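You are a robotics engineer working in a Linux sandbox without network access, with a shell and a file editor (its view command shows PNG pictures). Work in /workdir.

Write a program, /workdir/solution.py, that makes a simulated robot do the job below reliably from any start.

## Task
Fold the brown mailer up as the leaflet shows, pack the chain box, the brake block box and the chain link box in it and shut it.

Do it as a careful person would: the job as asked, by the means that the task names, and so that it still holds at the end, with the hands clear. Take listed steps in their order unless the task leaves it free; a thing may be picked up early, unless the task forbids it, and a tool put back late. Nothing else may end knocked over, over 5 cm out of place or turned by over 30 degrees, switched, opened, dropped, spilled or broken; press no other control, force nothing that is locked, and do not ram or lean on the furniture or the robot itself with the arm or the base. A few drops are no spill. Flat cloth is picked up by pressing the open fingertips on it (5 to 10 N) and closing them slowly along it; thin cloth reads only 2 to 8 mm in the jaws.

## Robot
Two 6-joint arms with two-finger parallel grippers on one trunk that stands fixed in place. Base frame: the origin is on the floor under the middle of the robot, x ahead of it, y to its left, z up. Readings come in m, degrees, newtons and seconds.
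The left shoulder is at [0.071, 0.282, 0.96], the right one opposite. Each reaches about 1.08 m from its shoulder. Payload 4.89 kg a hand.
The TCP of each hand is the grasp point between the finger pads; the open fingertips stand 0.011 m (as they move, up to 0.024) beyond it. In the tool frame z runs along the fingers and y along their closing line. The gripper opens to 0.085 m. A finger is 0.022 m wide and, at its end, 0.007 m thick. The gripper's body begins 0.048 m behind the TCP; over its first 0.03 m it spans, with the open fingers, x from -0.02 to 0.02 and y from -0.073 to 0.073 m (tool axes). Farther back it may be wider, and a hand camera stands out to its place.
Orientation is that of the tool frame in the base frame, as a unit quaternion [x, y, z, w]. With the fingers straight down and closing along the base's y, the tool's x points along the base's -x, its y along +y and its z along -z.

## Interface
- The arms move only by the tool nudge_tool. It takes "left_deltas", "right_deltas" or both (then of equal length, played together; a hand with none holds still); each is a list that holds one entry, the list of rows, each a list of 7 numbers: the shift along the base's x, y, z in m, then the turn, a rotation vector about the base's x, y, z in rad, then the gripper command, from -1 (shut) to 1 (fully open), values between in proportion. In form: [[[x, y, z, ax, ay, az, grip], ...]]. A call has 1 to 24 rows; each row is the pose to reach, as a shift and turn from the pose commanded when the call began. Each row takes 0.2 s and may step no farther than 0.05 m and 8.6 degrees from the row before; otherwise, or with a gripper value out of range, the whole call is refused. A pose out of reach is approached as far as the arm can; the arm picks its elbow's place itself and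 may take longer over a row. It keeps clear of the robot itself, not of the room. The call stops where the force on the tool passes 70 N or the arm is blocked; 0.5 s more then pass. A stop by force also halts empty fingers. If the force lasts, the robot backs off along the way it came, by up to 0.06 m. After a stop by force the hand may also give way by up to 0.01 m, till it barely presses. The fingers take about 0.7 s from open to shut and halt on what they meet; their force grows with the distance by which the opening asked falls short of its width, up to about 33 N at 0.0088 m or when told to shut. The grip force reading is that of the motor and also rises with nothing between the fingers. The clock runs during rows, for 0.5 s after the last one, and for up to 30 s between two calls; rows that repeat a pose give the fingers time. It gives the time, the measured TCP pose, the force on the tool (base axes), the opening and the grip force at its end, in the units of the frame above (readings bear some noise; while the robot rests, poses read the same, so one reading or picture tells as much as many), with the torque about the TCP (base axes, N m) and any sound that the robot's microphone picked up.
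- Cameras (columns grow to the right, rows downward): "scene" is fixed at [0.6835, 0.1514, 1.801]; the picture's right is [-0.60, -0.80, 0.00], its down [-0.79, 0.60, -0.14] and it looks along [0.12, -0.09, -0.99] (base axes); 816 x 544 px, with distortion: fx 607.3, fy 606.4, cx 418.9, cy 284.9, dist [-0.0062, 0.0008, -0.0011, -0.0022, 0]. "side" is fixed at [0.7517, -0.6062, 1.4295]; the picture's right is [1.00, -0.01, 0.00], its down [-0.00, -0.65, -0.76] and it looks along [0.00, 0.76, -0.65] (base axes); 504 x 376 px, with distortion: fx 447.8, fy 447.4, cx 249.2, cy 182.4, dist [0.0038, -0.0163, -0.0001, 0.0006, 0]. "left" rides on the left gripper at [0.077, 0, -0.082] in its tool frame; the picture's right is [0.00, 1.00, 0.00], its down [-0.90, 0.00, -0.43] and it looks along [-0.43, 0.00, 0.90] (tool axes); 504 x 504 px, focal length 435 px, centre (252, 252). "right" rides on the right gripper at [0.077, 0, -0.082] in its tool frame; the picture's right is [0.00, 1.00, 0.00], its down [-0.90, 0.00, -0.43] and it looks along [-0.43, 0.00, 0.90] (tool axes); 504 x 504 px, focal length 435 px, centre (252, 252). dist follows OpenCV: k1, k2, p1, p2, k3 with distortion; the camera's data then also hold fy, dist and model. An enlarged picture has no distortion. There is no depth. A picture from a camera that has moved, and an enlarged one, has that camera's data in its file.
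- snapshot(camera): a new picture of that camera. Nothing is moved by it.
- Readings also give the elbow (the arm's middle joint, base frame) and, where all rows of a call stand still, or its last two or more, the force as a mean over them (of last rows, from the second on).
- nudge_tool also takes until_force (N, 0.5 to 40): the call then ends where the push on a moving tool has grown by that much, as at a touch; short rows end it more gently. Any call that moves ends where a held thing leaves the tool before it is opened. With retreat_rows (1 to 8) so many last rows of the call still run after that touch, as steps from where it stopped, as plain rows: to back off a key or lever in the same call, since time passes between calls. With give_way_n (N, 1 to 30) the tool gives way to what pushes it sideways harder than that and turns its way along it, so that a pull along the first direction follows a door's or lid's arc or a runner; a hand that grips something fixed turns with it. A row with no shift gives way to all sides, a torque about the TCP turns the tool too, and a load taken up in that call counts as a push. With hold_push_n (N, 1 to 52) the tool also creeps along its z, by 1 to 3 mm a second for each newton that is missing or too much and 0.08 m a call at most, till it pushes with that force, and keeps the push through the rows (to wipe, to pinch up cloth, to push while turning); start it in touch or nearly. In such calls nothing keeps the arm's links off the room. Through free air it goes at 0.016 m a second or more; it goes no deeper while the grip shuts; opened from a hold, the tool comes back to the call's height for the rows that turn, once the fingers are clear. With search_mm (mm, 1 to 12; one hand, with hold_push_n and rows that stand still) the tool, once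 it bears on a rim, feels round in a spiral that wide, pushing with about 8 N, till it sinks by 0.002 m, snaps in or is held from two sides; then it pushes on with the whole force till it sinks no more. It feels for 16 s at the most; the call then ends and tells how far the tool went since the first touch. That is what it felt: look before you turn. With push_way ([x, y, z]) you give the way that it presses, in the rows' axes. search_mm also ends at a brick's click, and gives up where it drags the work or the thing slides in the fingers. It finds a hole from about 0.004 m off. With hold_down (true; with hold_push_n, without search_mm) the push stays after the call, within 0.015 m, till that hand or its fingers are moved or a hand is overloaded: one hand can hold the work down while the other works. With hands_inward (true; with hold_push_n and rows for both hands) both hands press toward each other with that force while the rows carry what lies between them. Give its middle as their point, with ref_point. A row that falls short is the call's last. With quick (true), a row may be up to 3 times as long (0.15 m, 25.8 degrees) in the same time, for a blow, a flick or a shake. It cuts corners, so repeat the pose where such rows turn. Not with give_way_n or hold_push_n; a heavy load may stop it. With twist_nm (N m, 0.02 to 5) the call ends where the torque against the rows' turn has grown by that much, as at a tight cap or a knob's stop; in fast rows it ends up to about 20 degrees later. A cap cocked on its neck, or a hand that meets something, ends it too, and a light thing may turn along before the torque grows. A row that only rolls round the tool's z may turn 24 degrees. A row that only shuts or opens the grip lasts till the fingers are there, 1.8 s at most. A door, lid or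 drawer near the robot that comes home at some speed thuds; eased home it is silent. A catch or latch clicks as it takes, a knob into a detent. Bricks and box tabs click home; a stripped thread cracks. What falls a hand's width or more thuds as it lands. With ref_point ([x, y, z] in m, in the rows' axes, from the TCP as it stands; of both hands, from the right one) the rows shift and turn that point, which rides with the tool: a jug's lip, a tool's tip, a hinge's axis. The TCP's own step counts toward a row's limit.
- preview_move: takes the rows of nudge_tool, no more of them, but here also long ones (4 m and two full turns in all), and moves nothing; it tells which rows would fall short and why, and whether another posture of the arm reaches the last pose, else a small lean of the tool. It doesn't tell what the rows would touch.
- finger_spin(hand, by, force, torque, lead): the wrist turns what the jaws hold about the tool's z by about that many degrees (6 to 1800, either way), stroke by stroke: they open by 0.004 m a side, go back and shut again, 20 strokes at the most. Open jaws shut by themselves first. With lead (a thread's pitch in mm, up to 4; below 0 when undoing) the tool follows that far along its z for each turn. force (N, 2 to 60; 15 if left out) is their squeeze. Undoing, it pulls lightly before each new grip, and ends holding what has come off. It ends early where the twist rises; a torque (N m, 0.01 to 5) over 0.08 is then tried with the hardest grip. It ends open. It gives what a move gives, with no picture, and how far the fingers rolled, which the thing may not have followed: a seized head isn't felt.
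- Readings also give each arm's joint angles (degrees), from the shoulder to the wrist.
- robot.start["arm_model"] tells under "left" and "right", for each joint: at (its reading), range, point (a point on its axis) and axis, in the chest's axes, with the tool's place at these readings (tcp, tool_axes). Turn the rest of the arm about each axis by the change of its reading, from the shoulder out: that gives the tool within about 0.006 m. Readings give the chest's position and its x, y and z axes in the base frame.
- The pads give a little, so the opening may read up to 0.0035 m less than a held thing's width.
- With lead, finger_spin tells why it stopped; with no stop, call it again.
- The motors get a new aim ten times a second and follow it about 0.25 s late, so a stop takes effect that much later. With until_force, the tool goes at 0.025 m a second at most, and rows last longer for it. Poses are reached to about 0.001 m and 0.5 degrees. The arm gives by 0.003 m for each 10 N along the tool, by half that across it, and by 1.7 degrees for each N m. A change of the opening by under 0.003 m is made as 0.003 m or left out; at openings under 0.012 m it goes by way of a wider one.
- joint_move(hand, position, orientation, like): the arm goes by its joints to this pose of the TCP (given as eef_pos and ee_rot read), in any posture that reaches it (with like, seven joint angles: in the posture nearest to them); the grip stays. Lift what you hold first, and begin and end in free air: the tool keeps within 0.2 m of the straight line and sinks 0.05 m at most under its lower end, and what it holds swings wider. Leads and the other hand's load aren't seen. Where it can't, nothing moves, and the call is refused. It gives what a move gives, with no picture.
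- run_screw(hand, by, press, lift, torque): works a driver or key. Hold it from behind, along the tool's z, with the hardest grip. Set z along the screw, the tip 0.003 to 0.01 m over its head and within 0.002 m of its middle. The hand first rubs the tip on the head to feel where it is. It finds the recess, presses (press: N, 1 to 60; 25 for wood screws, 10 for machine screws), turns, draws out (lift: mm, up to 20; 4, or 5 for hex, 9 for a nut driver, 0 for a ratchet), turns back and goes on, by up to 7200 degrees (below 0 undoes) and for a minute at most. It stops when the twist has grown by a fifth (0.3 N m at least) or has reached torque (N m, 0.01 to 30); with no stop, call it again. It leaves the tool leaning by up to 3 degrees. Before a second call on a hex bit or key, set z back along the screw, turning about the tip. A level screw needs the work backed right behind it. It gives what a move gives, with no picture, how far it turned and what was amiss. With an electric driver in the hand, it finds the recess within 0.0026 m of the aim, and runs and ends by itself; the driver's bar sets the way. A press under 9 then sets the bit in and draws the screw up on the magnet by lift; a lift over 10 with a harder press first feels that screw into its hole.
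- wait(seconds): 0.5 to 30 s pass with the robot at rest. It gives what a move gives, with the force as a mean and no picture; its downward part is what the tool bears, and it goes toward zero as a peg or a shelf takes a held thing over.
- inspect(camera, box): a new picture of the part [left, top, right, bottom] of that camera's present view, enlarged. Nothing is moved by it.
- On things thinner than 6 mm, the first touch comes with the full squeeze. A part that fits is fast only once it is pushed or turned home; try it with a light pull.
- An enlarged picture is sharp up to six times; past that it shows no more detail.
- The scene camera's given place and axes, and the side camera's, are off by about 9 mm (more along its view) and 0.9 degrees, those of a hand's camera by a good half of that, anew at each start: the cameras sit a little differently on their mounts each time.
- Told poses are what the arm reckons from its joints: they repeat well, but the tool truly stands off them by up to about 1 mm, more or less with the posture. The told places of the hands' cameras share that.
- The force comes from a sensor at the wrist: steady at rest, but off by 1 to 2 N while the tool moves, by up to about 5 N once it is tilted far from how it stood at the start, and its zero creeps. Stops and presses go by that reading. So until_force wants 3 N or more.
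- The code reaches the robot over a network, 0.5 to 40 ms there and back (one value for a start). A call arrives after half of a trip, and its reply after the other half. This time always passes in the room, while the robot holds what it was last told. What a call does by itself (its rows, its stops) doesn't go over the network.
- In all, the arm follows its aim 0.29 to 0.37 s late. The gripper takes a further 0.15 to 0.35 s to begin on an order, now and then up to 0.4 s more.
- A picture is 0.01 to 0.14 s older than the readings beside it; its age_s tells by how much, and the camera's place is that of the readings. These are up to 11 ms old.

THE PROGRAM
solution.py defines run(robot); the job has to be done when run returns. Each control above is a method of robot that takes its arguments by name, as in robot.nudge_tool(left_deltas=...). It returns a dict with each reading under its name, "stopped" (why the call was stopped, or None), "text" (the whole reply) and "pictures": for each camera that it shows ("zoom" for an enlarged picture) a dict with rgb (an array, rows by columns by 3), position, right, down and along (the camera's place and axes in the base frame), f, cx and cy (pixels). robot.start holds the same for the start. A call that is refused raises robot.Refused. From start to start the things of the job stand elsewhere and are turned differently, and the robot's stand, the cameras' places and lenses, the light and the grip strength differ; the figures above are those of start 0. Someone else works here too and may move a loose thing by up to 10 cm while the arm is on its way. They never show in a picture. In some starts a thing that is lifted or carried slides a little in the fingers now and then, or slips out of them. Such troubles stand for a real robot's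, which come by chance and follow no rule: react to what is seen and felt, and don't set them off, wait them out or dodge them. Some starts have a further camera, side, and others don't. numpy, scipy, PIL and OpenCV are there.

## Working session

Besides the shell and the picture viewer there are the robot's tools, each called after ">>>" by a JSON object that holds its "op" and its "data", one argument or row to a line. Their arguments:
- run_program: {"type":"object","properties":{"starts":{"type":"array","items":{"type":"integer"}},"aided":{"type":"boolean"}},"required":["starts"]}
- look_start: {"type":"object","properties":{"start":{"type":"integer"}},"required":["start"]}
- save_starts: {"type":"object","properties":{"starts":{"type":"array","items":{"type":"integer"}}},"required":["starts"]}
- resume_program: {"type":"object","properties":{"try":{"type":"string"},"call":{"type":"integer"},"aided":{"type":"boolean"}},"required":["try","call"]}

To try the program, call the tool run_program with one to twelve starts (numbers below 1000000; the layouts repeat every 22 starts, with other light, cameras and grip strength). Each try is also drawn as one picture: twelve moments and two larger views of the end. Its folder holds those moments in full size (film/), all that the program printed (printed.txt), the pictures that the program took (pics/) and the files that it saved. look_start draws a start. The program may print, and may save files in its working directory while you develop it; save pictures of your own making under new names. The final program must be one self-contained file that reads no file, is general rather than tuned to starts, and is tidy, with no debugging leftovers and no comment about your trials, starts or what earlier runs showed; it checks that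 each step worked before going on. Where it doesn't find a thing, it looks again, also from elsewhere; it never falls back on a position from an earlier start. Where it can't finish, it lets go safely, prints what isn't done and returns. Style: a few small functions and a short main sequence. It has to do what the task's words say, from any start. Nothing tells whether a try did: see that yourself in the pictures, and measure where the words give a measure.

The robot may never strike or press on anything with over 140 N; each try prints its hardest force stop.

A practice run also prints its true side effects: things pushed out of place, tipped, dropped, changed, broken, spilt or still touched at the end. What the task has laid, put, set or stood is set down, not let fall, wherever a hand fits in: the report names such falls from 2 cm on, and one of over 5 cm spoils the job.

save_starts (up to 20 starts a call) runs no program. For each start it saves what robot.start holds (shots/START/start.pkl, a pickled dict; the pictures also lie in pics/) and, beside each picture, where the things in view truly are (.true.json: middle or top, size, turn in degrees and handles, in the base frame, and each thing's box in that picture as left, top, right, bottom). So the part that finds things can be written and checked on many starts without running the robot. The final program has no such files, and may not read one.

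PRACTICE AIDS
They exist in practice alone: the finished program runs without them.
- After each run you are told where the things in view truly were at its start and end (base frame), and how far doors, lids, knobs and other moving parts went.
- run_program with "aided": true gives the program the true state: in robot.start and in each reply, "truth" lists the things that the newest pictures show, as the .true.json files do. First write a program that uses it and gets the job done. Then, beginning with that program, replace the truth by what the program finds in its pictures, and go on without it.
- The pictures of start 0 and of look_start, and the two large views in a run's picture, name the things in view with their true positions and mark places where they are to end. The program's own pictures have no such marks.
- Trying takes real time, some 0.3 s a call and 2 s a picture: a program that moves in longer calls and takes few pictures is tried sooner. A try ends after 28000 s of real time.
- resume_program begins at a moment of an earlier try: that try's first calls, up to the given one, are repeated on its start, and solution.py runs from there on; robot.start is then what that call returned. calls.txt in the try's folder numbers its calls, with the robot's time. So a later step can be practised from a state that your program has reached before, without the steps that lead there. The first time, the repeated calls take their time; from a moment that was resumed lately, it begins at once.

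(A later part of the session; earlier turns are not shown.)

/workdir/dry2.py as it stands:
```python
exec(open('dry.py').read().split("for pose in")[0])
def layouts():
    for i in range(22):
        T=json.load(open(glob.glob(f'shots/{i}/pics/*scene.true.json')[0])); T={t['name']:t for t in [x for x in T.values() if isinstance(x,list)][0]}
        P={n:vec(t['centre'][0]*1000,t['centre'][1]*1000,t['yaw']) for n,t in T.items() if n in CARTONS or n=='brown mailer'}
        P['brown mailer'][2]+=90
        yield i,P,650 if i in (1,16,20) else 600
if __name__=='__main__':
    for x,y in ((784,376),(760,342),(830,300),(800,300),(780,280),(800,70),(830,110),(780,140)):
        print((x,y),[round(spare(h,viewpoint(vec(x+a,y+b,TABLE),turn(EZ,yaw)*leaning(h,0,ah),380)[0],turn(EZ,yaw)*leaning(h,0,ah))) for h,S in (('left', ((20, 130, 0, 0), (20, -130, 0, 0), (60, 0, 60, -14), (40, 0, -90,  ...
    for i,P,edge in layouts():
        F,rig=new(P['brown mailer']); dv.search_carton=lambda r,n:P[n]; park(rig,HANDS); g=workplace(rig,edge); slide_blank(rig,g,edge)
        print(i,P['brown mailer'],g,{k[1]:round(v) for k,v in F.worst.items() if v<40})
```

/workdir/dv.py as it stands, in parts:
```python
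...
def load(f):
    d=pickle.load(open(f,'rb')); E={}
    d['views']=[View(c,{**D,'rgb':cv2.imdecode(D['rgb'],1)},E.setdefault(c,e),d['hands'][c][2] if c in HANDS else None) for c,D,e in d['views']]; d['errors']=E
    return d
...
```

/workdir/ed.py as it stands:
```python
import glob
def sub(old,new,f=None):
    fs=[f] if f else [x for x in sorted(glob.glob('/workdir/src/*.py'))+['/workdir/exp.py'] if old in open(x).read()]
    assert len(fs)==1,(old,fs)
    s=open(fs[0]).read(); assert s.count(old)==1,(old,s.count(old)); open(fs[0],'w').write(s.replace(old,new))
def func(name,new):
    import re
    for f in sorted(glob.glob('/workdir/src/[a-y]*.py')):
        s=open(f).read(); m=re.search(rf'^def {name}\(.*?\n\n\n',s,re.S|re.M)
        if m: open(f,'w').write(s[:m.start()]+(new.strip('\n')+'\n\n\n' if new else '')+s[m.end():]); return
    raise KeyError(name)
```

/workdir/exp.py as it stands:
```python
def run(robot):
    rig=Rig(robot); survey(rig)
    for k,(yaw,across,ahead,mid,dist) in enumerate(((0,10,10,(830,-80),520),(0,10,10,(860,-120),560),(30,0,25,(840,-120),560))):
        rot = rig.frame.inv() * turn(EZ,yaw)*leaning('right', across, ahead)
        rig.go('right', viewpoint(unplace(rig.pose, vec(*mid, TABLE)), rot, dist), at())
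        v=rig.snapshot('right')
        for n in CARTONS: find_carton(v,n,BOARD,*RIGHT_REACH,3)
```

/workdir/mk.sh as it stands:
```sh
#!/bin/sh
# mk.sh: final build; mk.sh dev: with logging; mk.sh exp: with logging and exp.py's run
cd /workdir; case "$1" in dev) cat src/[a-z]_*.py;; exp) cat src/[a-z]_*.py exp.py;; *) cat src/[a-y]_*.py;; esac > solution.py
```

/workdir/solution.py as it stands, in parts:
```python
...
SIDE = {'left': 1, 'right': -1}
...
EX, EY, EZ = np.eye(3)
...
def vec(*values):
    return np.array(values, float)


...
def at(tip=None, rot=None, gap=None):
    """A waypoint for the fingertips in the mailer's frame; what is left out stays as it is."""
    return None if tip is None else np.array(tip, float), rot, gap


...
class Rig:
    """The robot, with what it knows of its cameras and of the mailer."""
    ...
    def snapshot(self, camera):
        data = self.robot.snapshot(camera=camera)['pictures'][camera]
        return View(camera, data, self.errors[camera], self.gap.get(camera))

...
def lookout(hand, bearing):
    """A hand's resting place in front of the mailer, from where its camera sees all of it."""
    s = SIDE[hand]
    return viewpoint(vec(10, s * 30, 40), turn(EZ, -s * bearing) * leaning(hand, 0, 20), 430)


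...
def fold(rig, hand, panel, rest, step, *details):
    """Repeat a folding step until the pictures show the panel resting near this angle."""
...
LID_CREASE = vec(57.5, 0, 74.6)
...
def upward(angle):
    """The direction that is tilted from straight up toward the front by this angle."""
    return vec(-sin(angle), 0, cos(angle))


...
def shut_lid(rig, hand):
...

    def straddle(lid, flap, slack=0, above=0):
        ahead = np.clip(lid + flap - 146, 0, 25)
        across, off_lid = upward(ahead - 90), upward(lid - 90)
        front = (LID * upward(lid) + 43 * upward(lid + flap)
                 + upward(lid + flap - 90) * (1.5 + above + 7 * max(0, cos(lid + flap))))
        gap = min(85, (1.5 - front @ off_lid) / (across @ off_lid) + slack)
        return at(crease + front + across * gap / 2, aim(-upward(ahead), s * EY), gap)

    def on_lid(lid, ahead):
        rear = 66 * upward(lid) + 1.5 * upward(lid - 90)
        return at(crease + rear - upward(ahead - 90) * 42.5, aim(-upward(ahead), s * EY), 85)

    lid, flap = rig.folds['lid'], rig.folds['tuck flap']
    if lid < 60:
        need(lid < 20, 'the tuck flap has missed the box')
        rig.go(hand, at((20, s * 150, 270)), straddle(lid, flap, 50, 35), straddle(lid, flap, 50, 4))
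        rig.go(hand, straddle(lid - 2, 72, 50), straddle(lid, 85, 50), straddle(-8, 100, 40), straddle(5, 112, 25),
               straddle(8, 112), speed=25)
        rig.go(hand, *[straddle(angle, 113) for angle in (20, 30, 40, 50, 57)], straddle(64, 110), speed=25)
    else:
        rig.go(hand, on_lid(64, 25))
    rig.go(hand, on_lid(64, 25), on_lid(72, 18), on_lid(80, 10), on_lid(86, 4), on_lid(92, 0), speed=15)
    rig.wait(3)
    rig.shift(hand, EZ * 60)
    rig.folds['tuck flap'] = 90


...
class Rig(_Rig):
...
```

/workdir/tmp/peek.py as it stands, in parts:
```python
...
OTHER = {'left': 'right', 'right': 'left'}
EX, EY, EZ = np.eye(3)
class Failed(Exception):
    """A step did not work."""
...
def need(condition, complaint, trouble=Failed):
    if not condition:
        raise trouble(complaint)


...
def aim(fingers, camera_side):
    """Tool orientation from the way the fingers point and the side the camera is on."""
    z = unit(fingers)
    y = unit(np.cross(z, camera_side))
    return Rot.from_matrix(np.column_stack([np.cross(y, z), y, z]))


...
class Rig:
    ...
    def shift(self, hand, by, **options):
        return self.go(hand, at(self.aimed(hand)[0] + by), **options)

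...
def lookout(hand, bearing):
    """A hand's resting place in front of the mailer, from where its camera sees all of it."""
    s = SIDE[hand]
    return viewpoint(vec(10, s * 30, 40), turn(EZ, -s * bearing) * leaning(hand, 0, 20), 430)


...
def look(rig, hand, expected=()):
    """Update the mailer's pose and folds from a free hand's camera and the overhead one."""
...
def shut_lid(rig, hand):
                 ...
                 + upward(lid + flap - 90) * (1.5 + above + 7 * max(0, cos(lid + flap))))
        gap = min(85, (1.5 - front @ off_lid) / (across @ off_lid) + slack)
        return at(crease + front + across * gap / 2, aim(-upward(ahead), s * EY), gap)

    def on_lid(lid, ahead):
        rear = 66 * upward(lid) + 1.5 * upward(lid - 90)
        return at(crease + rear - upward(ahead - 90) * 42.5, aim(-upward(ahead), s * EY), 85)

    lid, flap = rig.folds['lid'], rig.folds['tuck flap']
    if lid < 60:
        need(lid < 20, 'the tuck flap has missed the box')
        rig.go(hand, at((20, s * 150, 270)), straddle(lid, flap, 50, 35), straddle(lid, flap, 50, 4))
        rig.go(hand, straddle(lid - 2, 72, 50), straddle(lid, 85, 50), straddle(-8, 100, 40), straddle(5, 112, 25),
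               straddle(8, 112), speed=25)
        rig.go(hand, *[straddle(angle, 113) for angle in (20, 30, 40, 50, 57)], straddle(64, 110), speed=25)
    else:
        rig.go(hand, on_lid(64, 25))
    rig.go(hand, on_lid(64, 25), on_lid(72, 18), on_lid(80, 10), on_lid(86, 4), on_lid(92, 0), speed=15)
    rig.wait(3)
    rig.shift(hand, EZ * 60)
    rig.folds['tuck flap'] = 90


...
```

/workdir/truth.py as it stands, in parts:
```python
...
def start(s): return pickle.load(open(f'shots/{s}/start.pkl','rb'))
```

```bash
cd /workdir && cat > t2.py <<'E'
from ed import *
sub("def straddle(lid, flap, slack=0, above=0):","def straddle(lid, flap, slack=0, above=0, lever=43):")
sub("LID * upward(lid) + 43 * upward(lid + flap)","LID * upward(lid) + lever * upward(lid + flap)")
sub('''        rig.go(hand, *[straddle(angle, 113) for angle in (20, 30, 40, 50, 57)], straddle(64, 110), speed=25)
    else:
        rig.go(hand, on_lid(64, 25))
    rig.go(hand, on_lid(64, 25), on_lid(72, 18), on_lid(80, 10), on_lid(86, 4), on_lid(92, 0), speed=15)
''','''        rig.go(hand, *[straddle(angle, 115) for angle in (20, 30, 40, 50, 57)], straddle(64, 113),
               straddle(70, 106, lever=33), straddle(76, 98, lever=23), at(), at(), speed=25)
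    else:
        rig.go(hand, on_lid(64, 25))
    rig.go(hand, on_lid(78, 18), on_lid(82, 10), on_lid(86, 4), on_lid(92, 0), speed=15)
''')
E
python3 t2.py
cat > lidtest.py <<'E'
"lidtest.py dx dz fine"
import sys,glob,pickle,subprocess
E={}
for f in sorted(glob.glob('/workdir/runs/082_start112/v_*_look.pkl')):
    d=pickle.load(open(f,'rb')); E.update({c:e.tolist() for c,_,e in d['views']})
folds={k:float(v) for k,v in d['fit'][1].items()}; folds.update({'lid':-17,'tuck flap':65.5})
subprocess.run(['sh','/workdir/mk.sh','dev'])
open("/workdir/solution.py","a").write(f'''
def run(robot):
    robot.start['pictures']={{c:robot.snapshot(camera=c)['pictures'][c] for c in ('scene','left','right')}}
    rig=Rig(robot); rig.pose=vec(672.2,203.6,1.9); rig.folds={folds}
    rig.errors={{c:vec(*e) for c,e in {E}.items()}}
    rig.loose-={{'front wall','back wall'}}
    LID_CREASE[:]+=({sys.argv[1]},0,{sys.argv[2]})
    if {sys.argv[3]}:
        go=rig.go
        def fine(hand,*path,**o):
            for p in path: go(hand,p,**o)
        rig.go=fine
    try:
        fold(rig, 'left', 'lid', 90, shut_lid)
    except (Failed,robot.Refused) as e: print('FAILED',e)
''')
E
python3 lidtest.py 0 0 1
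```

```text
(no output)
```

>>> {"op": "resume_program", "data": {
  "try": "081_start112",
  "call": 295,
  "aided": true
}}

```text
start 112: the program ran to its end; ended at 690 s after 31 calls; force stops 0; side effects: none; picture: runs/088_start112/film.png
truly, at the start (base frame, m): brown mailer middle [0.763, 0.29, 0.741], turned -73.0 degrees; chain box middle [0.699, -0.152, 0.758], turned 83.0 degrees; brown mailer inside top [0.767, 0.291, 0.743], turned -73.0 degrees; brake block box middle [0.786, -0.161, 0.758], turned 78.0 degrees; chain link box middle [0.869, -0.184, 0.757], turned 85.0 degrees; brown mailer left front ear middle [0.642, 0.373, 0.741], turned to -0.0 degrees (shut 90.0, open 0.0); brown mailer front wall middle [0.674, 0.263, 0.741], turned to 0.0 degrees (shut 90.0, open 0.0); brown mailer left outer wall middle [0.725, 0.414, 0.741], turned to -0.0 degrees (shut 90.0, open 0.0); brown mailer right front ear middle [0.709, 0.153, 0.741], turned to -0.0 degrees (shut 90.0, open 0.0); brown mailer left wall top middle [0.713, 0.452, 0.741], turned to 0.0 degrees (shut 90.0, open 0.0); brown mailer left inner wall middle [0.702, 0.49, 0.741], turned to 0.0 degrees (shut 90.0, open 0.0); order board middle [0.786, -0.166, 0.744], turned 81.0 degrees; brown mailer right outer wall middle [0.801, 0.166, 0.741], turned to -0.0 degrees (shut 90.0, open 0.0); brown mailer left back ear middle [0.817, 0.427, 0.741], turned to 0.0 degrees (shut 90.0, open 0.0); brown mailer back wall middle [0.852, 0.317, 0.741], turned to -0.0 degrees (shut 90.0, open 0.0); brown mailer right wall top middle [0.813, 0.127, 0.741], turned to 0.0 degrees (shut 90.0, open 0.0)
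truly, at the end (base frame, m): brown mailer middle [0.643, 0.204, 0.741], turned -86.0 degrees; chain box middle [0.646, 0.194, 0.752], turned 95.0 degrees; brown mailer inside top [0.647, 0.204, 0.743], turned -86.0 degrees; brake block box middle [0.65, 0.194, 0.77], turned 5.0 degrees; chain link box middle [0.65, 0.194, 0.787], turned 5.0 degrees; brown mailer left wall top middle [0.637, 0.294, 0.814], turned to 91.9 degrees (shut 90.0, open 0.0); brown mailer right wall top middle [0.65, 0.114, 0.815], turned to 89.4 degrees (shut 90.0, open 0.0); brown mailer lid middle [0.644, 0.204, 0.814], turned to 89.4 degrees (shut 90.0, open 0.0); brown mailer left lid wing middle [0.639, 0.284, 0.787], turned to 94.7 degrees (shut 90.0, open 0.0); brown mailer right lid wing middle [0.65, 0.125, 0.787], turned to 94.8 degrees (shut 90.0, open 0.0); brown mailer left front ear middle [0.605, 0.292, 0.777], turned to 89.5 degrees (shut 90.0, open 0.0); brown mailer right front ear middle [0.618, 0.112, 0.777], turned to 89.5 degrees (shut 90.0, open 0.0); brown mailer left outer wall middle [0.636, 0.297, 0.778], turned to 89.6 degrees (shut 90.0, open 0.0); brown mailer left inner wall middle [0.637, 0.29, 0.778], turned to 87.5 degrees (shut 90.0, open 0.0); brown mailer right outer wall middle [0.65, 0.111, 0.778], turned to 89.6 degrees (shut 90.0, open 0.0); brown mailer right inner wall middle [0.649, 0.118, 0.779], turned to 90.0 degrees (shut 90.0, open 0.0)
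truly, parts that move: brown mailer left front ear turns from 90 (shut) to 0 (open) degrees: -0 at the start, -0 to 89.5 on the way, 89.5 at the end; brown mailer front wall turns from 90 (shut) to 0 (open) degrees: 0 at the start, 0 to 89.5 on the way, 89.3 at the end; brown mailer left outer wall turns from 90 (shut) to 0 (open) degrees: -0 at the start, -0 to 89.6 on the way, 89.6 at the end; brown mailer right front ear turns from 90 (shut) to 0 (open) degrees: -0 at the start, -0 to 89.5 on the way, 89.5 at the end; brown mailer left wall top turns from 90 (shut) to 0 (open) degrees: 0 at the start, 0 to 92.2 on the way, 91.9 at the end; brown mailer left inner wall turns from 90 (shut) to 0 (open) degrees: 0 at the start, 0 to 87.5 on the way, 87.5 at the end; brown mailer right outer wall turns from 90 (shut) to 0 (open) degrees: -0 at the start, -0 to 89.6 on the way, 89.6 at the end; brown mailer left back ear turns from 90 (shut) to 0 (open) degrees: 0 at the start, 0 to 0 on the way, 0 at the end
```

```bash
cd /workdir && ./G 088_start112
```

```text
1 fine:1 L(19,150,271) M=0,0,0 bw=89 fw=89 l=-16 lfe=90 liw=87 low=90 lw=95 lwt=92 rfe=90 riw=90 row=90 rw=95 rwt=90 tf=62
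2 fine:1 L(120,15,238) o75.1
3 fine:1 L(105,15,215) o85.1
4 fine:1 L(103,15,208) o85.1 l=-14
5 fine:1 L(92,15,199) o85.1 bw=90 l=-11 tf=76
6 fine:1 L(71,15,184) o85.1 l=-4 tf=94
7 fine:1 L(41,15,166) F(-1,1,2) o67.7 bw=91 l=8 tf=109
8 fine:1 L(25,15,164) o42.9 bw=90 l=11
9 fine:1 L(10,15,148) F(-3,1,6) o43.3 l=23 tf=115
10 fine:1 L(0,15,134) F(-4,1,4) o48.1 l=34
11 fine:1 L(-8,15,123) F(-1,0,2) o48.1 cb=(1,-10,12) bbb=(4,-10,30) clb=(3,-11,47) M=2,0,-1 l=39
12 fine:1 L(-16,15,110) F(0,1,2) o48.5 clb=(4,-11,47) bw=91 l=48
13 fine:1 L(-19,15,102) F(-1,0,3) o48.5 M=3,0,-1 l=54
14 fine:1 L(-20,15,92) F(-3,2,5) o53.6 l=61 tf=112
15 fine:1 L(-26,15,89) F(2,1,2) o48.8 cb=(-4,-9,12) bbb=(0,-10,30) clb=(-1,-10,47) M=-2,0,0 l=65 tf=115
16 fine:1 L(-34,15,88) F(-1,2,5) o45.1 cb=(-11,-9,12) bbb=(-7,-9,30) clb=(-8,-10,47) M=-8,1,0 fw=90 l=67
17 fine:1 L(-34,15,88) F(-1,2,5) o45.1
18 fine:1 L(-34,15,88) F(-1,2,5) o45.1
19 fine:1 L(-46,15,78) F(3,0,6) o85.5 cb=(-22,-8,12) bbb=(-19,-9,30) clb=(-20,-9,47) M=-23,1,1 bw=90 fw=86 l=68 liw=88 rwt=89 tf=102
20 fine:1 L(-49,15,78) F(2,1,2) o85.8 cb=(-25,-8,12) bbb=(-23,-9,30) clb=(-23,-9,47) M=-28,1,2 l=74 tf=100
21 fine:1 L(-51,15,78) F(0,-1,3) o85.8 cb=(-27,-9,12) M=-29,1,2 fw=89 l=77
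22 fine:1 L(-51,14,74) F(-1,0,4) o85.8 bw=91 l=89 tf=91
23 shut_lid:28 wait  tf=90
24 fine:1 L(-51,16,133) o85.1
25 fine:1 L(-90,114,322)
26 fine:1 L(-90,114,322)
  fit 0.45
```

```bash
cd /workdir && cat > t2.py <<'E'
from ed import *
sub('''    lid, flap = rig.folds['lid'], rig.folds['tuck flap']
    if lid < 60:
''','''    lid, flap = rig.folds['lid'], rig.folds['tuck flap']
    clear = at((-110, -s * 70, 70), aim((.55, s * .65, -.55), -EX), 0)
    rig.go(OTHER[hand], clear, at((-80, -s * 20, 30)), at((-68, -s * 20, 30)))  # keeps the box from sliding
    if lid < 60:
''')
sub('''    rig.shift(hand, EZ * 60)
    rig.folds['tuck flap'] = 90''','''    rig.shift(hand, EZ * 60)
    rig.go(OTHER[hand], clear, lookout(OTHER[hand], 40))
    rig.folds['tuck flap'] = 90''')
E
python3 t2.py; python3 lidtest.py 0 0 1
```

```text
(no output)
```

>>> {"op": "resume_program", "data": {
  "try": "081_start112",
  "call": 295,
  "aided": true
}}

```text
start 112: the program ran to its end; ended at 698 s after 36 calls; force stops 0; side effects: none; picture: runs/089_start112/film.png
truly, at the start (base frame, m): brown mailer middle [0.763, 0.29, 0.741], turned -73.0 degrees; chain box middle [0.699, -0.152, 0.758], turned 83.0 degrees; brown mailer inside top [0.767, 0.291, 0.743], turned -73.0 degrees; brake block box middle [0.786, -0.161, 0.758], turned 78.0 degrees; chain link box middle [0.869, -0.184, 0.757], turned 85.0 degrees; brown mailer left front ear middle [0.642, 0.373, 0.741], turned to -0.0 degrees (shut 90.0, open 0.0); brown mailer front wall middle [0.674, 0.263, 0.741], turned to 0.0 degrees (shut 90.0, open 0.0); brown mailer left outer wall middle [0.725, 0.414, 0.741], turned to -0.0 degrees (shut 90.0, open 0.0); brown mailer right front ear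 middle [0.709, 0.153, 0.741], turned to -0.0 degrees (shut 90.0, open 0.0); brown mailer left wall top middle [0.713, 0.452, 0.741], turned to 0.0 degrees (shut 90.0, open 0.0); brown mailer left inner wall middle [0.702, 0.49, 0.741], turned to 0.0 degrees (shut 90.0, open 0.0); order board middle [0.786, -0.166, 0.744], turned 81.0 degrees; brown mailer right outer wall middle [0.801, 0.166, 0.741], turned to -0.0 degrees (shut 90.0, open 0.0); brown mailer left back ear middle [0.817, 0.427, 0.741], turned to 0.0 degrees (shut 90.0, open 0.0); brown mailer back wall middle [0.852, 0.317, 0.741], turned to -0.0 degrees (shut 90.0, open 0.0); brown mailer right wall top middle [0.813, 0.127, 0.741], turned to 0.0 degrees (shut 90.0, open 0.0)
truly, at the end (base frame, m): brown mailer middle [0.671, 0.205, 0.741], turned -86.0 degrees; chain box middle [0.67, 0.195, 0.752], turned 94.0 degrees; brown mailer inside top [0.675, 0.205, 0.743], turned -86.0 degrees; brake block box middle [0.673, 0.195, 0.77], turned 4.0 degrees; chain link box middle [0.673, 0.194, 0.787], turned 4.0 degrees; brown mailer left wall top middle [0.665, 0.295, 0.814], turned to 92.1 degrees (shut 90.0, open 0.0); brown mailer right wall top middle [0.677, 0.115, 0.815], turned to 89.6 degrees (shut 90.0, open 0.0); brown mailer lid middle [0.671, 0.205, 0.814], turned to 90.3 degrees (shut 90.0, open 0.0); brown mailer left lid wing middle [0.667, 0.285, 0.786], turned to 93.3 degrees (shut 90.0, open 0.0); brown mailer left front ear middle [0.633, 0.293, 0.777], turned to 89.5 degrees (shut 90.0, open 0.0); brown mailer right front ear middle [0.645, 0.113, 0.777], turned to 89.5 degrees (shut 90.0, open 0.0); brown mailer right lid wing middle [0.678, 0.125, 0.786], turned to 93.2 degrees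 (shut 90.0, open 0.0); brown mailer left outer wall middle [0.665, 0.298, 0.778], turned to 89.6 degrees (shut 90.0, open 0.0); brown mailer left inner wall middle [0.665, 0.291, 0.778], turned to 87.3 degrees (shut 90.0, open 0.0); brown mailer right outer wall middle [0.677, 0.112, 0.778], turned to 89.6 degrees (shut 90.0, open 0.0); brown mailer right inner wall middle [0.676, 0.119, 0.779], turned to 89.9 degrees (shut 90.0, open 0.0)
truly, parts that move: brown mailer left front ear turns from 90 (shut) to 0 (open) degrees: -0 at the start, -0 to 89.5 on the way, 89.5 at the end; brown mailer front wall turns from 90 (shut) to 0 (open) degrees: 0 at the start, 0 to 90.8 on the way, 89.6 at the end; brown mailer left outer wall turns from 90 (shut) to 0 (open) degrees: -0 at the start, -0 to 89.6 on the way, 89.6 at the end; brown mailer right front ear turns from 90 (shut) to 0 (open) degrees: -0 at the start, -0 to 89.5 on the way, 89.5 at the end; brown mailer left wall top turns from 90 (shut) to 0 (open) degrees: 0 at the start, 0 to 92.2 on the way, 92.1 at the end; brown mailer left inner wall turns from 90 (shut) to 0 (open) degrees: 0 at the start, 0 to 87.3 on the way, 87.3 at the end; brown mailer right outer wall turns from 90 (shut) to 0 (open) degrees: -0 at the start, -0 to 89.6 on the way, 89.6 at the end; brown mailer left back ear turns from 90 (shut) to 0 (open) degrees: 0 at the start, 0 to 0 on the way, 0 at the end
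```

```bash
cd /workdir && ./G 089_start112
```

```text
1 fine:1 R(-110,-71,69) M=0,0,0 bw=89 fw=89 l=-16 lfe=90 liw=87 low=90 lw=95 lwt=92 rfe=90 riw=90 row=90 rw=95 rwt=90 tf=62
2 fine:1 R(-79,-20,30)
3 fine:1 R(-68,-20,30)
4 fine:1 L(19,150,271)
5 fine:1 L(121,15,238) o75.1 fw=90
6 fine:1 L(105,15,215) o85.1
7 fine:1 L(104,15,208) o85.1 l=-14
8 fine:1 L(92,15,200) o85.1 bw=90 l=-11 tf=75
9 fine:1 L(71,15,184) F(0,1,2) o85.1 l=-4 tf=94
10 fine:1 L(41,15,166) o67.7 l=8 tf=109
11 fine:1 L(24,15,164) o42.5 l=12 tf=108
12 fine:1 L(10,15,148) F(-4,2,6) o42.9 l=23 tf=115
13 fine:1 L(0,15,134) F(-4,1,5) o47.7 l=33
14 fine:1 L(-9,15,122) F(-1,1,3) o47.7 cb=(1,-10,12) bbb=(5,-10,30) clb=(4,-10,47) M=2,0,0 bw=91 l=39
15 fine:1 L(-16,15,110) o48.1 cb=(2,-10,12) clb=(4,-11,47) M=3,0,0 l=49 tf=114
16 fine:1 L(-19,15,102) F(-1,1,3) o48.5 l=55
17 fine:1 L(-20,15,91) F(-3,1,4) o53.3 l=62 tf=112
18 fine:1 L(-27,15,88) o50.7 cb=(-2,-10,12) bbb=(1,-10,30) clb=(1,-10,47) M=-1,0,0 l=66 tf=109
19 fine:1 L(-33,15,86) F(0,3,2) o40.0 cb=(-3,-8,12) bbb=(1,-9,30) clb=(0,-10,47) M=-2,1,2 fw=91 l=72 lw=93 rw=93 tf=110
20 fine:1 L(-34,15,86) F(0,4,2) o40.0
21 fine:1 L(-34,15,86) F(0,2,2) o40.0 l=73
22 fine:1 L(-47,15,76) F(-1,2,3) o85.1 cb=(-2,-9,12) fw=90 l=75 tf=102
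23 fine:1 L(-49,15,77) o85.1 l=79 tf=99
24 fine:1 L(-50,15,77) o85.1 l=84 tf=96
25 fine:1 L(-50,15,74) F(-1,0,3) o85.1 M=-1,1,2 l=90 tf=90
26 shut_lid:30 wait  tf=89
27 fine:1 L(-51,15,133) o85.1
28 fine:1 R(-110,-70,70)
29 fine:1 R(-90,-115,324)
30 fine:1 L(-90,114,322)
31 fine:1 L(-90,114,322)
  fit 0.53 tf-4
```

```bash
cd /workdir && cat > t2.py <<'E'
from ed import *
func('fold','''
def fold(rig, hand, panel, rest, step, *details, slack=None):
    """Repeat a folding step until the pictures show the panel resting near this angle."""
    for _ in range(3):
        step(rig, hand, *details)
        look(rig, hand, {panel: rest})
        if rig.folds[panel] * np.sign(rest) > abs(rest) - (slack or 8 + abs(rest) / 8):
            return
    raise Failed(f'the {panel} does not stay folded')
''')
sub('''    fold(rig, 'left', 'lid', 90, shut_lid)
    need(rig.folds['lid'] > 84, 'the lid does not stay shut')
''','''    fold(rig, 'left', 'lid', 90, shut_lid, slack=6)
''','/workdir/src/g_main.py')
E
python3 t2.py; sed -i 's/    LID_CREASE\[:\]+=({sys.argv\[1\]},0,{sys.argv\[2\]})/    LID_CREASE[2]+={sys.argv[2]}; rig.pose[0]+={sys.argv[1]}/' lidtest.py; python3 lidtest.py -4 2 0
```

```text
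(no output)
```

>>> {"op": "resume_program", "data": {
  "try": "081_start112",
  "call": 295,
  "aided": true
}}

```text
start 112: the program ran to its end; ended at 682 s after 16 calls; force stops 0; side effects: none; picture: runs/090_start112/film.png
truly, at the start (base frame, m): brown mailer middle [0.763, 0.29, 0.741], turned -73.0 degrees; chain box middle [0.699, -0.152, 0.758], turned 83.0 degrees; brown mailer inside top [0.767, 0.291, 0.743], turned -73.0 degrees; brake block box middle [0.786, -0.161, 0.758], turned 78.0 degrees; chain link box middle [0.869, -0.184, 0.757], turned 85.0 degrees; brown mailer left front ear middle [0.642, 0.373, 0.741], turned to -0.0 degrees (shut 90.0, open 0.0); brown mailer front wall middle [0.674, 0.263, 0.741], turned to 0.0 degrees (shut 90.0, open 0.0); brown mailer left outer wall middle [0.725, 0.414, 0.741], turned to -0.0 degrees (shut 90.0, open 0.0); brown mailer right front ear middle [0.709, 0.153, 0.741], turned to -0.0 degrees (shut 90.0, open 0.0); brown mailer left wall top middle [0.713, 0.452, 0.741], turned to 0.0 degrees (shut 90.0, open 0.0); brown mailer left inner wall middle [0.702, 0.49, 0.741], turned to 0.0 degrees (shut 90.0, open 0.0); order board middle [0.786, -0.166, 0.744], turned 81.0 degrees; brown mailer right outer wall middle [0.801, 0.166, 0.741], turned to -0.0 degrees (shut 90.0, open 0.0); brown mailer left back ear middle [0.817, 0.427, 0.741], turned to 0.0 degrees (shut 90.0, open 0.0); brown mailer back wall middle [0.852, 0.317, 0.741], turned to -0.0 degrees (shut 90.0, open 0.0); brown mailer right wall top middle [0.813, 0.127, 0.741], turned to 0.0 degrees (shut 90.0, open 0.0)
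truly, at the end (base frame, m): brown mailer middle [0.667, 0.205, 0.741], turned -87.0 degrees; chain box middle [0.667, 0.195, 0.752], turned 93.0 degrees; brown mailer inside top [0.671, 0.205, 0.743], turned -87.0 degrees; brake block box middle [0.671, 0.195, 0.77], turned 3.0 degrees; chain link box middle [0.67, 0.194, 0.787], turned 3.0 degrees; brown mailer left wall top middle [0.662, 0.295, 0.814], turned to 92.2 degrees (shut 90.0, open 0.0); brown mailer right wall top middle [0.671, 0.115, 0.815], turned to 89.6 degrees (shut 90.0, open 0.0); brown mailer lid middle [0.667, 0.205, 0.816], turned to 87.5 degrees (shut 90.0, open 0.0); brown mailer left lid wing middle [0.663, 0.284, 0.789], turned to 94.8 degrees (shut 90.0, open 0.0); brown mailer right lid wing middle [0.671, 0.125, 0.789], turned to 95.0 degrees (shut 90.0, open 0.0); brown mailer left front ear middle [0.631, 0.293, 0.777], turned to 89.5 degrees (shut 90.0, open 0.0); brown mailer right front ear middle [0.64, 0.113, 0.777], turned to 89.5 degrees (shut 90.0, open 0.0); brown mailer left outer wall middle [0.662, 0.298, 0.778], turned to 89.6 degrees (shut 90.0, open 0.0); brown mailer left inner wall middle [0.662, 0.291, 0.778], turned to 87.3 degrees (shut 90.0, open 0.0); brown mailer right outer wall middle [0.672, 0.111, 0.778], turned to 89.6 degrees (shut 90.0, open 0.0); brown mailer right inner wall middle [0.671, 0.118, 0.779], turned to 89.8 degrees (shut 90.0, open 0.0)
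truly, parts that move: brown mailer left front ear turns from 90 (shut) to 0 (open) degrees: -0 at the start, -0 to 89.5 on the way, 89.5 at the end; brown mailer front wall turns from 90 (shut) to 0 (open) degrees: 0 at the start, 0 to 90.5 on the way, 89.4 at the end; brown mailer left outer wall turns from 90 (shut) to 0 (open) degrees: -0 at the start, -0 to 89.6 on the way, 89.6 at the end; brown mailer right front ear turns from 90 (shut) to 0 (open) degrees: -0 at the start, -0 to 89.5 on the way, 89.5 at the end; brown mailer left wall top turns from 90 (shut) to 0 (open) degrees: 0 at the start, 0 to 92.2 on the way, 92.2 at the end; brown mailer left inner wall turns from 90 (shut) to 0 (open) degrees: 0 at the start, 0 to 87.3 on the way, 87.3 at the end; brown mailer right outer wall turns from 90 (shut) to 0 (open) degrees: -0 at the start, -0 to 89.6 on the way, 89.6 at the end; brown mailer left back ear turns from 90 (shut) to 0 (open) degrees: 0 at the start, 0 to 0 on the way, 0 at the end
```

```bash
cd /workdir && ./G 090_start112; python3 lidtest.py 4 -2 0
```

```text
1 shut_lid:19 R(-68,-20,29) M=4,0,0 bw=89 fw=89 l=-16 lfe=90 liw=87 low=90 lw=95 lwt=92 rfe=90 riw=90 row=90 rw=95 rwt=90 tf=62
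2 shut_lid:22 L(106,15,217) o85.1
3 shut_lid:23 L(26,15,165) o42.9 l=10 tf=106
4 shut_lid:25 L(-29,15,90) F(4,2,1) o44.0 cb=(-1,-9,12) bbb=(3,-9,30) clb=(1,-10,47) M=-2,1,1 fw=90 l=67 tf=112
5 shut_lid:25 L(-33,15,89) o39.2 bbb=(2,-9,30) l=70 tf=110 >> stopped in row 3 (left hand): the held thing left the tool
6 shut_lid:25 L(-34,16,89) o39.2 tf=109
7 shut_lid:29 L(-51,15,77) o85.1 M=-1,1,1 fw=89 l=87 tf=92
8 shut_lid:30 wait  l=88
9 shut_lid:31 L(-51,15,135) o85.1 bbb=(3,-9,30)
10 shut_lid:32 R(-91,-115,323) bw=91
  fit 0.51 tf-6
```

>>> {"op": "resume_program", "data": {
  "try": "081_start112",
  "call": 295,
  "aided": true
}}

```text
start 112: the program ran to its end; ended at 685 s after 16 calls; force stops 0; side effects: none; picture: runs/091_start112/film.png
truly, at the start (base frame, m): brown mailer middle [0.763, 0.29, 0.741], turned -73.0 degrees; chain box middle [0.699, -0.152, 0.758], turned 83.0 degrees; brown mailer inside top [0.767, 0.291, 0.743], turned -73.0 degrees; brake block box middle [0.786, -0.161, 0.758], turned 78.0 degrees; chain link box middle [0.869, -0.184, 0.757], turned 85.0 degrees; brown mailer left front ear middle [0.642, 0.373, 0.741], turned to -0.0 degrees (shut 90.0, open 0.0); brown mailer front wall middle [0.674, 0.263, 0.741], turned to 0.0 degrees (shut 90.0, open 0.0); brown mailer left outer wall middle [0.725, 0.414, 0.741], turned to -0.0 degrees (shut 90.0, open 0.0); brown mailer right front ear middle [0.709, 0.153, 0.741], turned to -0.0 degrees (shut 90.0, open 0.0); brown mailer left wall top middle [0.713, 0.452, 0.741], turned to 0.0 degrees (shut 90.0, open 0.0); brown mailer left inner wall middle [0.702, 0.49, 0.741], turned to 0.0 degrees (shut 90.0, open 0.0); order board middle [0.786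, -0.166, 0.744], turned 81.0 degrees; brown mailer right outer wall middle [0.801, 0.166, 0.741], turned to -0.0 degrees (shut 90.0, open 0.0); brown mailer left back ear middle [0.817, 0.427, 0.741], turned to 0.0 degrees (shut 90.0, open 0.0); brown mailer back wall middle [0.852, 0.317, 0.741], turned to -0.0 degrees (shut 90.0, open 0.0); brown mailer right wall top middle [0.813, 0.127, 0.741], turned to 0.0 degrees (shut 90.0, open 0.0)
truly, at the end (base frame, m): brown mailer middle [0.673, 0.205, 0.741], turned -87.0 degrees; chain box middle [0.672, 0.195, 0.752], turned 93.0 degrees; brown mailer inside top [0.677, 0.205, 0.743], turned -87.0 degrees; brake block box middle [0.675, 0.195, 0.77], turned 4.0 degrees; chain link box middle [0.674, 0.194, 0.787], turned 4.0 degrees; brown mailer left wall top middle [0.668, 0.295, 0.814], turned to 92.0 degrees (shut 90.0, open 0.0); brown mailer right wall top middle [0.679, 0.115, 0.815], turned to 89.5 degrees (shut 90.0, open 0.0); brown mailer lid middle [0.674, 0.205, 0.812], turned to 91.5 degrees (shut 90.0, open 0.0); brown mailer left front ear middle [0.636, 0.293, 0.777], turned to 89.5 degrees (shut 90.0, open 0.0); brown mailer right front ear middle [0.647, 0.113, 0.777], turned to 89.5 degrees (shut 90.0, open 0.0); brown mailer left lid wing middle [0.671, 0.285, 0.785], turned to 94.7 degrees (shut 90.0, open 0.0); brown mailer right lid wing middle [0.68, 0.126, 0.785], turned to 94.9 degrees (shut 90.0, open 0.0); brown mailer left outer wall middle [0.668, 0.299, 0.778], turned to 89.6 degrees (shut 90.0, open 0.0); brown mailer left inner wall middle [0.668, 0.291, 0.778], turned to 87.4 degrees (shut 90.0, open 0.0); brown mailer right outer wall middle [0.679, 0.112, 0.778], turned to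 89.6 degrees (shut 90.0, open 0.0); brown mailer right inner wall middle [0.678, 0.119, 0.779], turned to 89.9 degrees (shut 90.0, open 0.0)
truly, parts that move: brown mailer left front ear turns from 90 (shut) to 0 (open) degrees: -0 at the start, -0 to 89.5 on the way, 89.5 at the end; brown mailer front wall turns from 90 (shut) to 0 (open) degrees: 0 at the start, 0 to 91 on the way, 89.5 at the end; brown mailer left outer wall turns from 90 (shut) to 0 (open) degrees: -0 at the start, -0 to 89.6 on the way, 89.6 at the end; brown mailer right front ear turns from 90 (shut) to 0 (open) degrees: -0 at the start, -0 to 89.5 on the way, 89.5 at the end; brown mailer left wall top turns from 90 (shut) to 0 (open) degrees: 0 at the start, 0 to 92.2 on the way, 92 at the end; brown mailer left inner wall turns from 90 (shut) to 0 (open) degrees: 0 at the start, 0 to 87.4 on the way, 87.4 at the end; brown mailer right outer wall turns from 90 (shut) to 0 (open) degrees: -0 at the start, -0 to 89.6 on the way, 89.6 at the end; brown mailer left back ear turns from 90 (shut) to 0 (open) degrees: 0 at the start, 0 to 0 on the way, 0 at the end
```

```bash
cd /workdir && ./G 091_start112
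```

```text
1 shut_lid:19 R(-68,-21,30) F(-2,0,2) M=-1,0,0 bw=89 fw=90 l=-16 lfe=90 liw=87 low=90 lw=95 lwt=92 rfe=90 riw=90 row=90 rw=95 rwt=90 tf=62
2 shut_lid:22 L(106,16,213) o85.1 cb=(-1,-9,12) clb=(1,-11,47)
3 shut_lid:23 L(25,16,161) F(-1,1,3) o42.9 bbb=(2,-10,30) l=13 tf=113
4 shut_lid:25 L(-30,16,87) F(4,2,1) o44.4 cb=(-4,-7,12) bbb=(-1,-9,30) clb=(-2,-9,47) M=-3,2,1 fw=91 l=69 tf=114
5 shut_lid:25 L(-34,16,86) o40.0 cb=(-5,-7,12) bbb=(-1,-8,30) M=-4,3,2 l=72 tf=112 >> stopped in row 3 (left hand): the held thing left the tool
6 shut_lid:25 L(-34,16,85) F(-1,4,3) o39.6 bbb=(-1,-9,30) M=-4,3,1 l=73
7 shut_lid:29 L(-51,15,73) F(-1,0,3) o85.1 cb=(-4,-8,12) clb=(-3,-10,47) M=-3,2,1 fw=90 l=91 tf=89
8 shut_lid:30 wait  l=92 tf=88
9 shut_lid:31 L(-52,15,132) o85.1
10 shut_lid:32 R(-92,-115,323) bw=91
  fit 0.51 tf-5
```

```bash
cd /workdir && cp -r src tmp/src_c0 && cat > t2.py <<'E'
from ed import *
sub('''        need(lid < 20, 'the tuck flap has missed the box')
''','')
sub('''        rig.go(hand, straddle(lid - 2, 72, 50), straddle(lid, 85, 50), straddle(-8, 100, 40), straddle(5, 112, 25),
               straddle(8, 112), speed=25)
        rig.go(hand, *[straddle(angle, 115) for angle in (20, 30, 40, 50, 57)], straddle(64, 113),
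''','''        rig.go(hand, straddle(lid - 2, 72, 50), straddle(lid, 85, 50), straddle(max(lid, -8), 100, 40),
               straddle(max(lid, 5), 112, 25), straddle(max(lid, 8), 112), speed=25)
        rig.go(hand, *[straddle(max(lid, angle), 115) for angle in (20, 30, 40, 50, 57)], straddle(64, 113),
''')
E
python3 t2.py; python3 lidtest.py -30 0 1; sed -i "s/^        fold(rig, 'left', 'lid', 90, shut_lid)/        look(rig,'right',{'lid':30,'tuck flap':67}); rig.folds['tuck flap']=90; look(rig,'left',{'lid':90}); fold(rig, 'left', 'lid', 90, shut_lid)/" solution.py; tail -4 solution.py
```

```text
        rig.go=fine
    try:
        look(rig,'right',{'lid':30,'tuck flap':67}); rig.folds['tuck flap']=90; look(rig,'left',{'lid':90}); fold(rig, 'left', 'lid', 90, shut_lid)
    except (Failed,robot.Refused) as e: print('FAILED',e)
```

>>> {"op": "resume_program", "data": {
  "try": "081_start112",
  "call": 306,
  "aided": true
}}

```text
start 112: the program ran to its end; ended at 739 s after 45 calls; force stops 1, the hardest at 83 N; side effects: none; picture: runs/092_start112/film.png
truly, at the start (base frame, m): brown mailer middle [0.763, 0.29, 0.741], turned -73.0 degrees; chain box middle [0.699, -0.152, 0.758], turned 83.0 degrees; brown mailer inside top [0.767, 0.291, 0.743], turned -73.0 degrees; brake block box middle [0.786, -0.161, 0.758], turned 78.0 degrees; chain link box middle [0.869, -0.184, 0.757], turned 85.0 degrees; brown mailer left front ear middle [0.642, 0.373, 0.741], turned to -0.0 degrees (shut 90.0, open 0.0); brown mailer front wall middle [0.674, 0.263, 0.741], turned to 0.0 degrees (shut 90.0, open 0.0); brown mailer left outer wall middle [0.725, 0.414, 0.741], turned to -0.0 degrees (shut 90.0, open 0.0); brown mailer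 right front ear middle [0.709, 0.153, 0.741], turned to -0.0 degrees (shut 90.0, open 0.0); brown mailer left wall top middle [0.713, 0.452, 0.741], turned to 0.0 degrees (shut 90.0, open 0.0); brown mailer left inner wall middle [0.702, 0.49, 0.741], turned to 0.0 degrees (shut 90.0, open 0.0); order board middle [0.786, -0.166, 0.744], turned 81.0 degrees; brown mailer right outer wall middle [0.801, 0.166, 0.741], turned to -0.0 degrees (shut 90.0, open 0.0); brown mailer left back ear middle [0.817, 0.427, 0.741], turned to 0.0 degrees (shut 90.0, open 0.0); brown mailer back wall middle [0.852, 0.317, 0.741], turned to -0.0 degrees (shut 90.0, open 0.0); brown mailer right wall top middle [0.813, 0.127, 0.741], turned to 0.0 degrees (shut 90.0, open 0.0)
truly, at the end (base frame, m): brown mailer middle [0.639, 0.206, 0.741], turned -86.0 degrees; chain box middle [0.638, 0.196, 0.752], turned 94.0 degrees; brown mailer inside top [0.643, 0.206, 0.743], turned -86.0 degrees; brake block box middle [0.642, 0.196, 0.77], turned 4.0 degrees; chain link box middle [0.641, 0.195, 0.787], turned 4.0 degrees; brown mailer left wall top middle [0.633, 0.296, 0.814], turned to 92.0 degrees (shut 90.0, open 0.0); brown mailer right wall top middle [0.644, 0.116, 0.815], turned to 89.4 degrees (shut 90.0, open 0.0); brown mailer lid middle [0.64, 0.206, 0.814], turned to 89.4 degrees (shut 90.0, open 0.0); brown mailer left lid wing middle [0.635, 0.286, 0.787], turned to 94.7 degrees (shut 90.0, open 0.0); brown mailer left front ear middle [0.602, 0.294, 0.777], turned to 89.5 degrees (shut 90.0, open 0.0); brown mailer right lid wing middle [0.645, 0.127, 0.787], turned to 94.9 degrees (shut 90.0, open 0.0); brown mailer right front ear middle [0.613, 0.114, 0.777], turned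 to 89.5 degrees (shut 90.0, open 0.0); brown mailer left outer wall middle [0.633, 0.299, 0.778], turned to 89.6 degrees (shut 90.0, open 0.0); brown mailer left inner wall middle [0.634, 0.292, 0.778], turned to 87.5 degrees (shut 90.0, open 0.0); brown mailer right outer wall middle [0.645, 0.113, 0.778], turned to 89.6 degrees (shut 90.0, open 0.0); brown mailer right inner wall middle [0.644, 0.12, 0.779], turned to 90.0 degrees (shut 90.0, open 0.0)
truly, parts that move: brown mailer left front ear turns from 90 (shut) to 0 (open) degrees: -0 at the start, -0 to 89.5 on the way, 89.5 at the end; brown mailer front wall turns from 90 (shut) to 0 (open) degrees: 0 at the start, 0 to 90.9 on the way, 89.7 at the end; brown mailer left outer wall turns from 90 (shut) to 0 (open) degrees: -0 at the start, -0 to 89.6 on the way, 89.6 at the end; brown mailer right front ear turns from 90 (shut) to 0 (open) degrees: -0 at the start, -0 to 89.5 on the way, 89.5 at the end; brown mailer left wall top turns from 90 (shut) to 0 (open) degrees: 0 at the start, 0 to 92.1 on the way, 92 at the end; brown mailer left inner wall turns from 90 (shut) to 0 (open) degrees: 0 at the start, 0 to 87.5 on the way, 87.5 at the end; brown mailer right outer wall turns from 90 (shut) to 0 (open) degrees: -0 at the start, -0 to 89.6 on the way, 89.6 at the end; brown mailer left back ear turns from 90 (shut) to 0 (open) degrees: 0 at the start, 0 to 0 on the way, 0 at the end
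```

```bash
cd /workdir && ./G 092_start112
```

```text
1 fine:1 R(-90,-114,323) M=-1,1,0 bw=90 fw=90 l=30 lfe=90 liw=87 low=90 lw=95 lwt=92 riw=90 row=90 rw=95 rwt=90 tf=67
2 fine:1 R(-90,-114,323)
3 look:6 snap right rfe=90
  fit 0.47
5 fine:1 L(-90,115,324) M=1,0,0
6 fine:1 L(-90,115,324)
  fit 0.33 tf+29
9 fine:1 R(-111,-71,70) M=0,0,0
10 fine:1 R(-80,-21,30)
11 fine:1 R(-69,-21,30)
12 fine:1 L(20,151,270)
13 fine:1 L(-11,15,174) o85.1
14 fine:1 L(7,16,149) F(-3,-1,1) o85.1 l=28 tf=90
15 fine:1 L(6,16,165) o85.1 l=27 tf=74
16 fine:1 L(6,16,153) o85.1 l=29 tf=85
17 fine:1 L(11,16,144) F(-2,1,1) o85.1 tf=98
18 fine:1 L(11,16,137) F(-2,-1,1) o73.6 bw=89 tf=110
19 fine:1 L(0,16,137) o49.2 cb=(3,-11,12) bbb=(7,-11,30) clb=(6,-11,47) M=3,0,0 bw=90 l=31 tf=107
20 fine:1 L(0,16,135) F(-2,2,1) o47.4 M=3,-1,0 l=32 tf=110 >> stopped in row 1 (left hand): the held thing left the tool
21 fine:1 L(1,15,135) F(-2,2,1) o47.4 cb=(4,-11,12) tf=111
22 fine:1 L(1,15,135) F(-3,2,1) o47.4
23 fine:1 L(-8,15,124) o47.4 clb=(7,-11,47) M=4,-1,0 l=41 tf=110
24 fine:1 L(-16,15,111) o47.4 l=51
25 fine:1 L(-20,15,103) F(-2,2,2) o47.7 l=57
26 fine:1 L(-19,15,92) F(0,2,3) o53.6 cb=(5,-11,12) bbb=(8,-11,30) M=5,-1,0 fw=89 l=61 tf=111
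27 fine:1 L(-26,16,89) F(2,2,1) o48.5 cb=(0,-9,12) bbb=(3,-11,30) clb=(2,-10,47) M=0,1,1 l=66
28 fine:1 L(-32,15,89) F(6,2,2) o42.5 cb=(-4,-10,13)t1 bbb=(0,-10,31)t1 clb=(-2,-10,48)t1 M=-3,1,1t1 fw=91 l=69 tf=115
29 fine:1 L(-32,15,88) F(6,2,2) o42.5 bbb=(-1,-10,31)t1
30 fine:1 L(-32,15,88) F(6,2,2) o42.5
31 fine:1 L(-47,15,78) F(2,2,2) o85.1 cb=(-3,-10,12) bbb=(0,-10,30) clb=(-1,-10,47) M=-3,1,1 l=73 liw=88 tf=104
32 fine:1 L(-49,15,79) o85.1 l=78 tf=101
33 fine:1 L(-50,15,80) F(-1,1,3) o85.1 fw=90 l=81 tf=98
34 fine:1 L(-51,15,75) o85.1 cb=(-3,-9,12) bbb=(1,-10,30) clb=(0,-10,47) M=-2,1,2 l=89 tf=90
35 shut_lid:29 wait 
36 fine:1 L(-51,15,133) o84.7 bbb=(1,-9,30) rwt=89
37 fine:1 R(-110,-71,70)
38 fine:1 R(-91,-115,323) bw=91
39 fine:1 L(-91,114,324)
40 fine:1 L(-91,114,323)
  fit 0.46 tf-5
```

```bash
cd /workdir && cat > t2.py <<'E'
from ed import *
sub('''               straddle(70, 106, lever=33), straddle(76, 98, lever=23), at(), at(), speed=25)''','''               straddle(72, 105, lever=30), speed=25)''')
sub("on_lid(78, 18), on_lid(82, 10)","on_lid(74, 18), on_lid(80, 10)")
sub('''    rig.go(OTHER[hand], clear, at((-80, -s * 20, 30)), at((-68, -s * 20, 30)))  # keeps the box from sliding''',
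'''    rig.go(other, clear, at((-80, -s * 20, 36)), at((-68, -s * 20, 36)))  # keeps the box from sliding''')
sub("rig.go(OTHER[hand], clear, lookout(OTHER[hand], 40))","rig.go(other, clear, lookout(other, 40))")
sub('''    s = SIDE[hand]
    crease = LID_CREASE + EY * s * 15''','''    s, other = SIDE[hand], OTHER[hand]
    crease = LID_CREASE + EY * s * 15''')
E
python3 t2.py; sh mk.sh dev; sed -n '/^def shut_lid/,/^# ---/p' solution.py; cat fin.py; cat dry3.py | head -40
```

```text
def shut_lid(rig, hand):
    """Straddle the fold between lid and tuck flap, steer the flap in and press the lid home."""
    s, other = SIDE[hand], OTHER[hand]
    crease = LID_CREASE + EY * s * 15

    def straddle(lid, flap, slack=0, above=0, lever=43):
        ahead = np.clip(lid + flap - 146, 0, 25)
        across, off_lid = upward(ahead - 90), upward(lid - 90)
        front = (LID * upward(lid) + lever * upward(lid + flap)
                 + upward(lid + flap - 90) * (1.5 + above + 7 * max(0, cos(lid + flap))))
        gap = min(85, (1.5 - front @ off_lid) / (across @ off_lid) + slack)
        return at(crease + front + across * gap / 2, aim(-upward(ahead), s * EY), gap)

    def on_lid(lid, ahead):
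        rear = 66 * upward(lid) + 1.5 * upward(lid - 90)
        return at(crease + rear - upward(ahead - 90) * 42.5, aim(-upward(ahead), s * EY), 85)

    lid, flap = rig.folds['lid'], rig.folds['tuck flap']
    clear = at((-110, -s * 70, 70), aim((.55, s * .65, -.55), -EX), 0)
    rig.go(other, clear, at((-80, -s * 20, 36)), at((-68, -s * 20, 36)))  # keeps the box from sliding
    if lid < 60:
        rig.go(hand, at((20, s * 150, 270)), straddle(lid, flap, 50, 35), straddle(lid, flap, 50, 4))
        rig.go(hand, straddle(lid - 2, 72, 50), straddle(lid, 85, 50), straddle(max(lid, -8), 100, 40),
               straddle(max(lid, 5), 112, 25), straddle(max(lid, 8), 112), speed=25)
        rig.go(hand, *[straddle(max(lid, angle), 115) for angle in (20, 30, 40, 50, 57)], straddle(64, 113),
               straddle(72, 105, lever=30), speed=25)
    else:
        rig.go(hand, on_lid(64, 25))
    rig.go(hand, on_lid(74, 18), on_lid(80, 10), on_lid(86, 4), on_lid(92, 0), speed=15)
    rig.wait(3)
    rig.shift(hand, EZ * 60)
    rig.go(other, clear, lookout(other, 40))
    rig.folds['tuck flap'] = 90


# ------------------------------------------------------------------ packing
from dv import *
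for r in sorted(glob.glob('runs/'+sys.argv[1]+'*')):
    d=pickle.load(open(sorted(glob.glob(r+'/v_*look.pkl'))[-1],'rb')); L=open(r+'/log.txt').read()
    drops=[(m[0],m[1]) for m in re.findall(r'set_down:3 R\(-?\d+,-?\d+,(\d+)\).*?(?:b=\(-?\d+,-?\d+,(\d+)\)|\n)',L)]
    F=max((np.linalg.norm(eval(m)),m) for m in re.findall(r'F(\([-\d,]*\))',L))
    print(r[5:],{short(k):round(v) for k,v in d['true_folds'].items() if abs(v-90)>2.6 or k=='lid'},drops,F[1],len(re.findall('lock_side:[78]',L)),open(r+'/printed.txt').read().strip()[-60:])
__name__='x'; exec(open('dry2.py').read())
rng=np.random.default_rng(0); W={}
def note(F,tag):
    for k,v in F.worst.items():
        if v<W.get(k,(999,))[0]: W[k]=(round(v),tag)
for x,y in itertools.product((650,765),(170,300)):
    F,rig=new((x,y,0)); park(rig,HANDS)
    for h,S in (('left', ((20, 130, 0, 0), (20, -130, 0, 0), (60, 0, 60, -14), (40, 0, -90, 5))),('right', ((40, 0, 70, 28), (20, -130, 0, 15)))):
        for a,b,yaw,ah in S: rig.go(h, viewpoint(vec(a,b,0), turn(EZ, yaw) * leaning(h, 0, ah), 380))
    note(F,(x,y))
for i,P,edge in layouts():
    for n in CARTONS:
        for k in range(5 if 'brake' in n else 1):
            a=rng.uniform(0,360); p=P[n]+(k>0)*vec(cos(a),sin(a),0)*rng.uniform(50,100); cur=[p]
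            F,rig=new((edge+76,215,0)); rig.pose[1]-=out_of_reach(rig); rig.check_load=lambda:None; rig.snapshot=lambda c:None
            dv.find_carton=lambda *a:(cur[0],.5); dv.spot_carton=lambda *a:(cur[0],1,9)
            def sh(*a): cur[0]=shove_carton(*a); return cur[0]
            dv.shove_carton=sh; clamp(rig,'left'); dv.look(rig,'right')
            search_carton(rig,n); o=pick_carton(rig,n,p,2); tip=rig.aimed('right'); leave_mailer(rig); search_carton(rig,n); rig.go('right',tip)
            lay_in_mailer(rig,n,o,3,90 if n=='chain box' else 0); leave_mailer(rig); search_carton(rig,n); note(F,(i,short(n),k,p))
for k,v in W.items():
    if v[0]<45: print(k,v)
```

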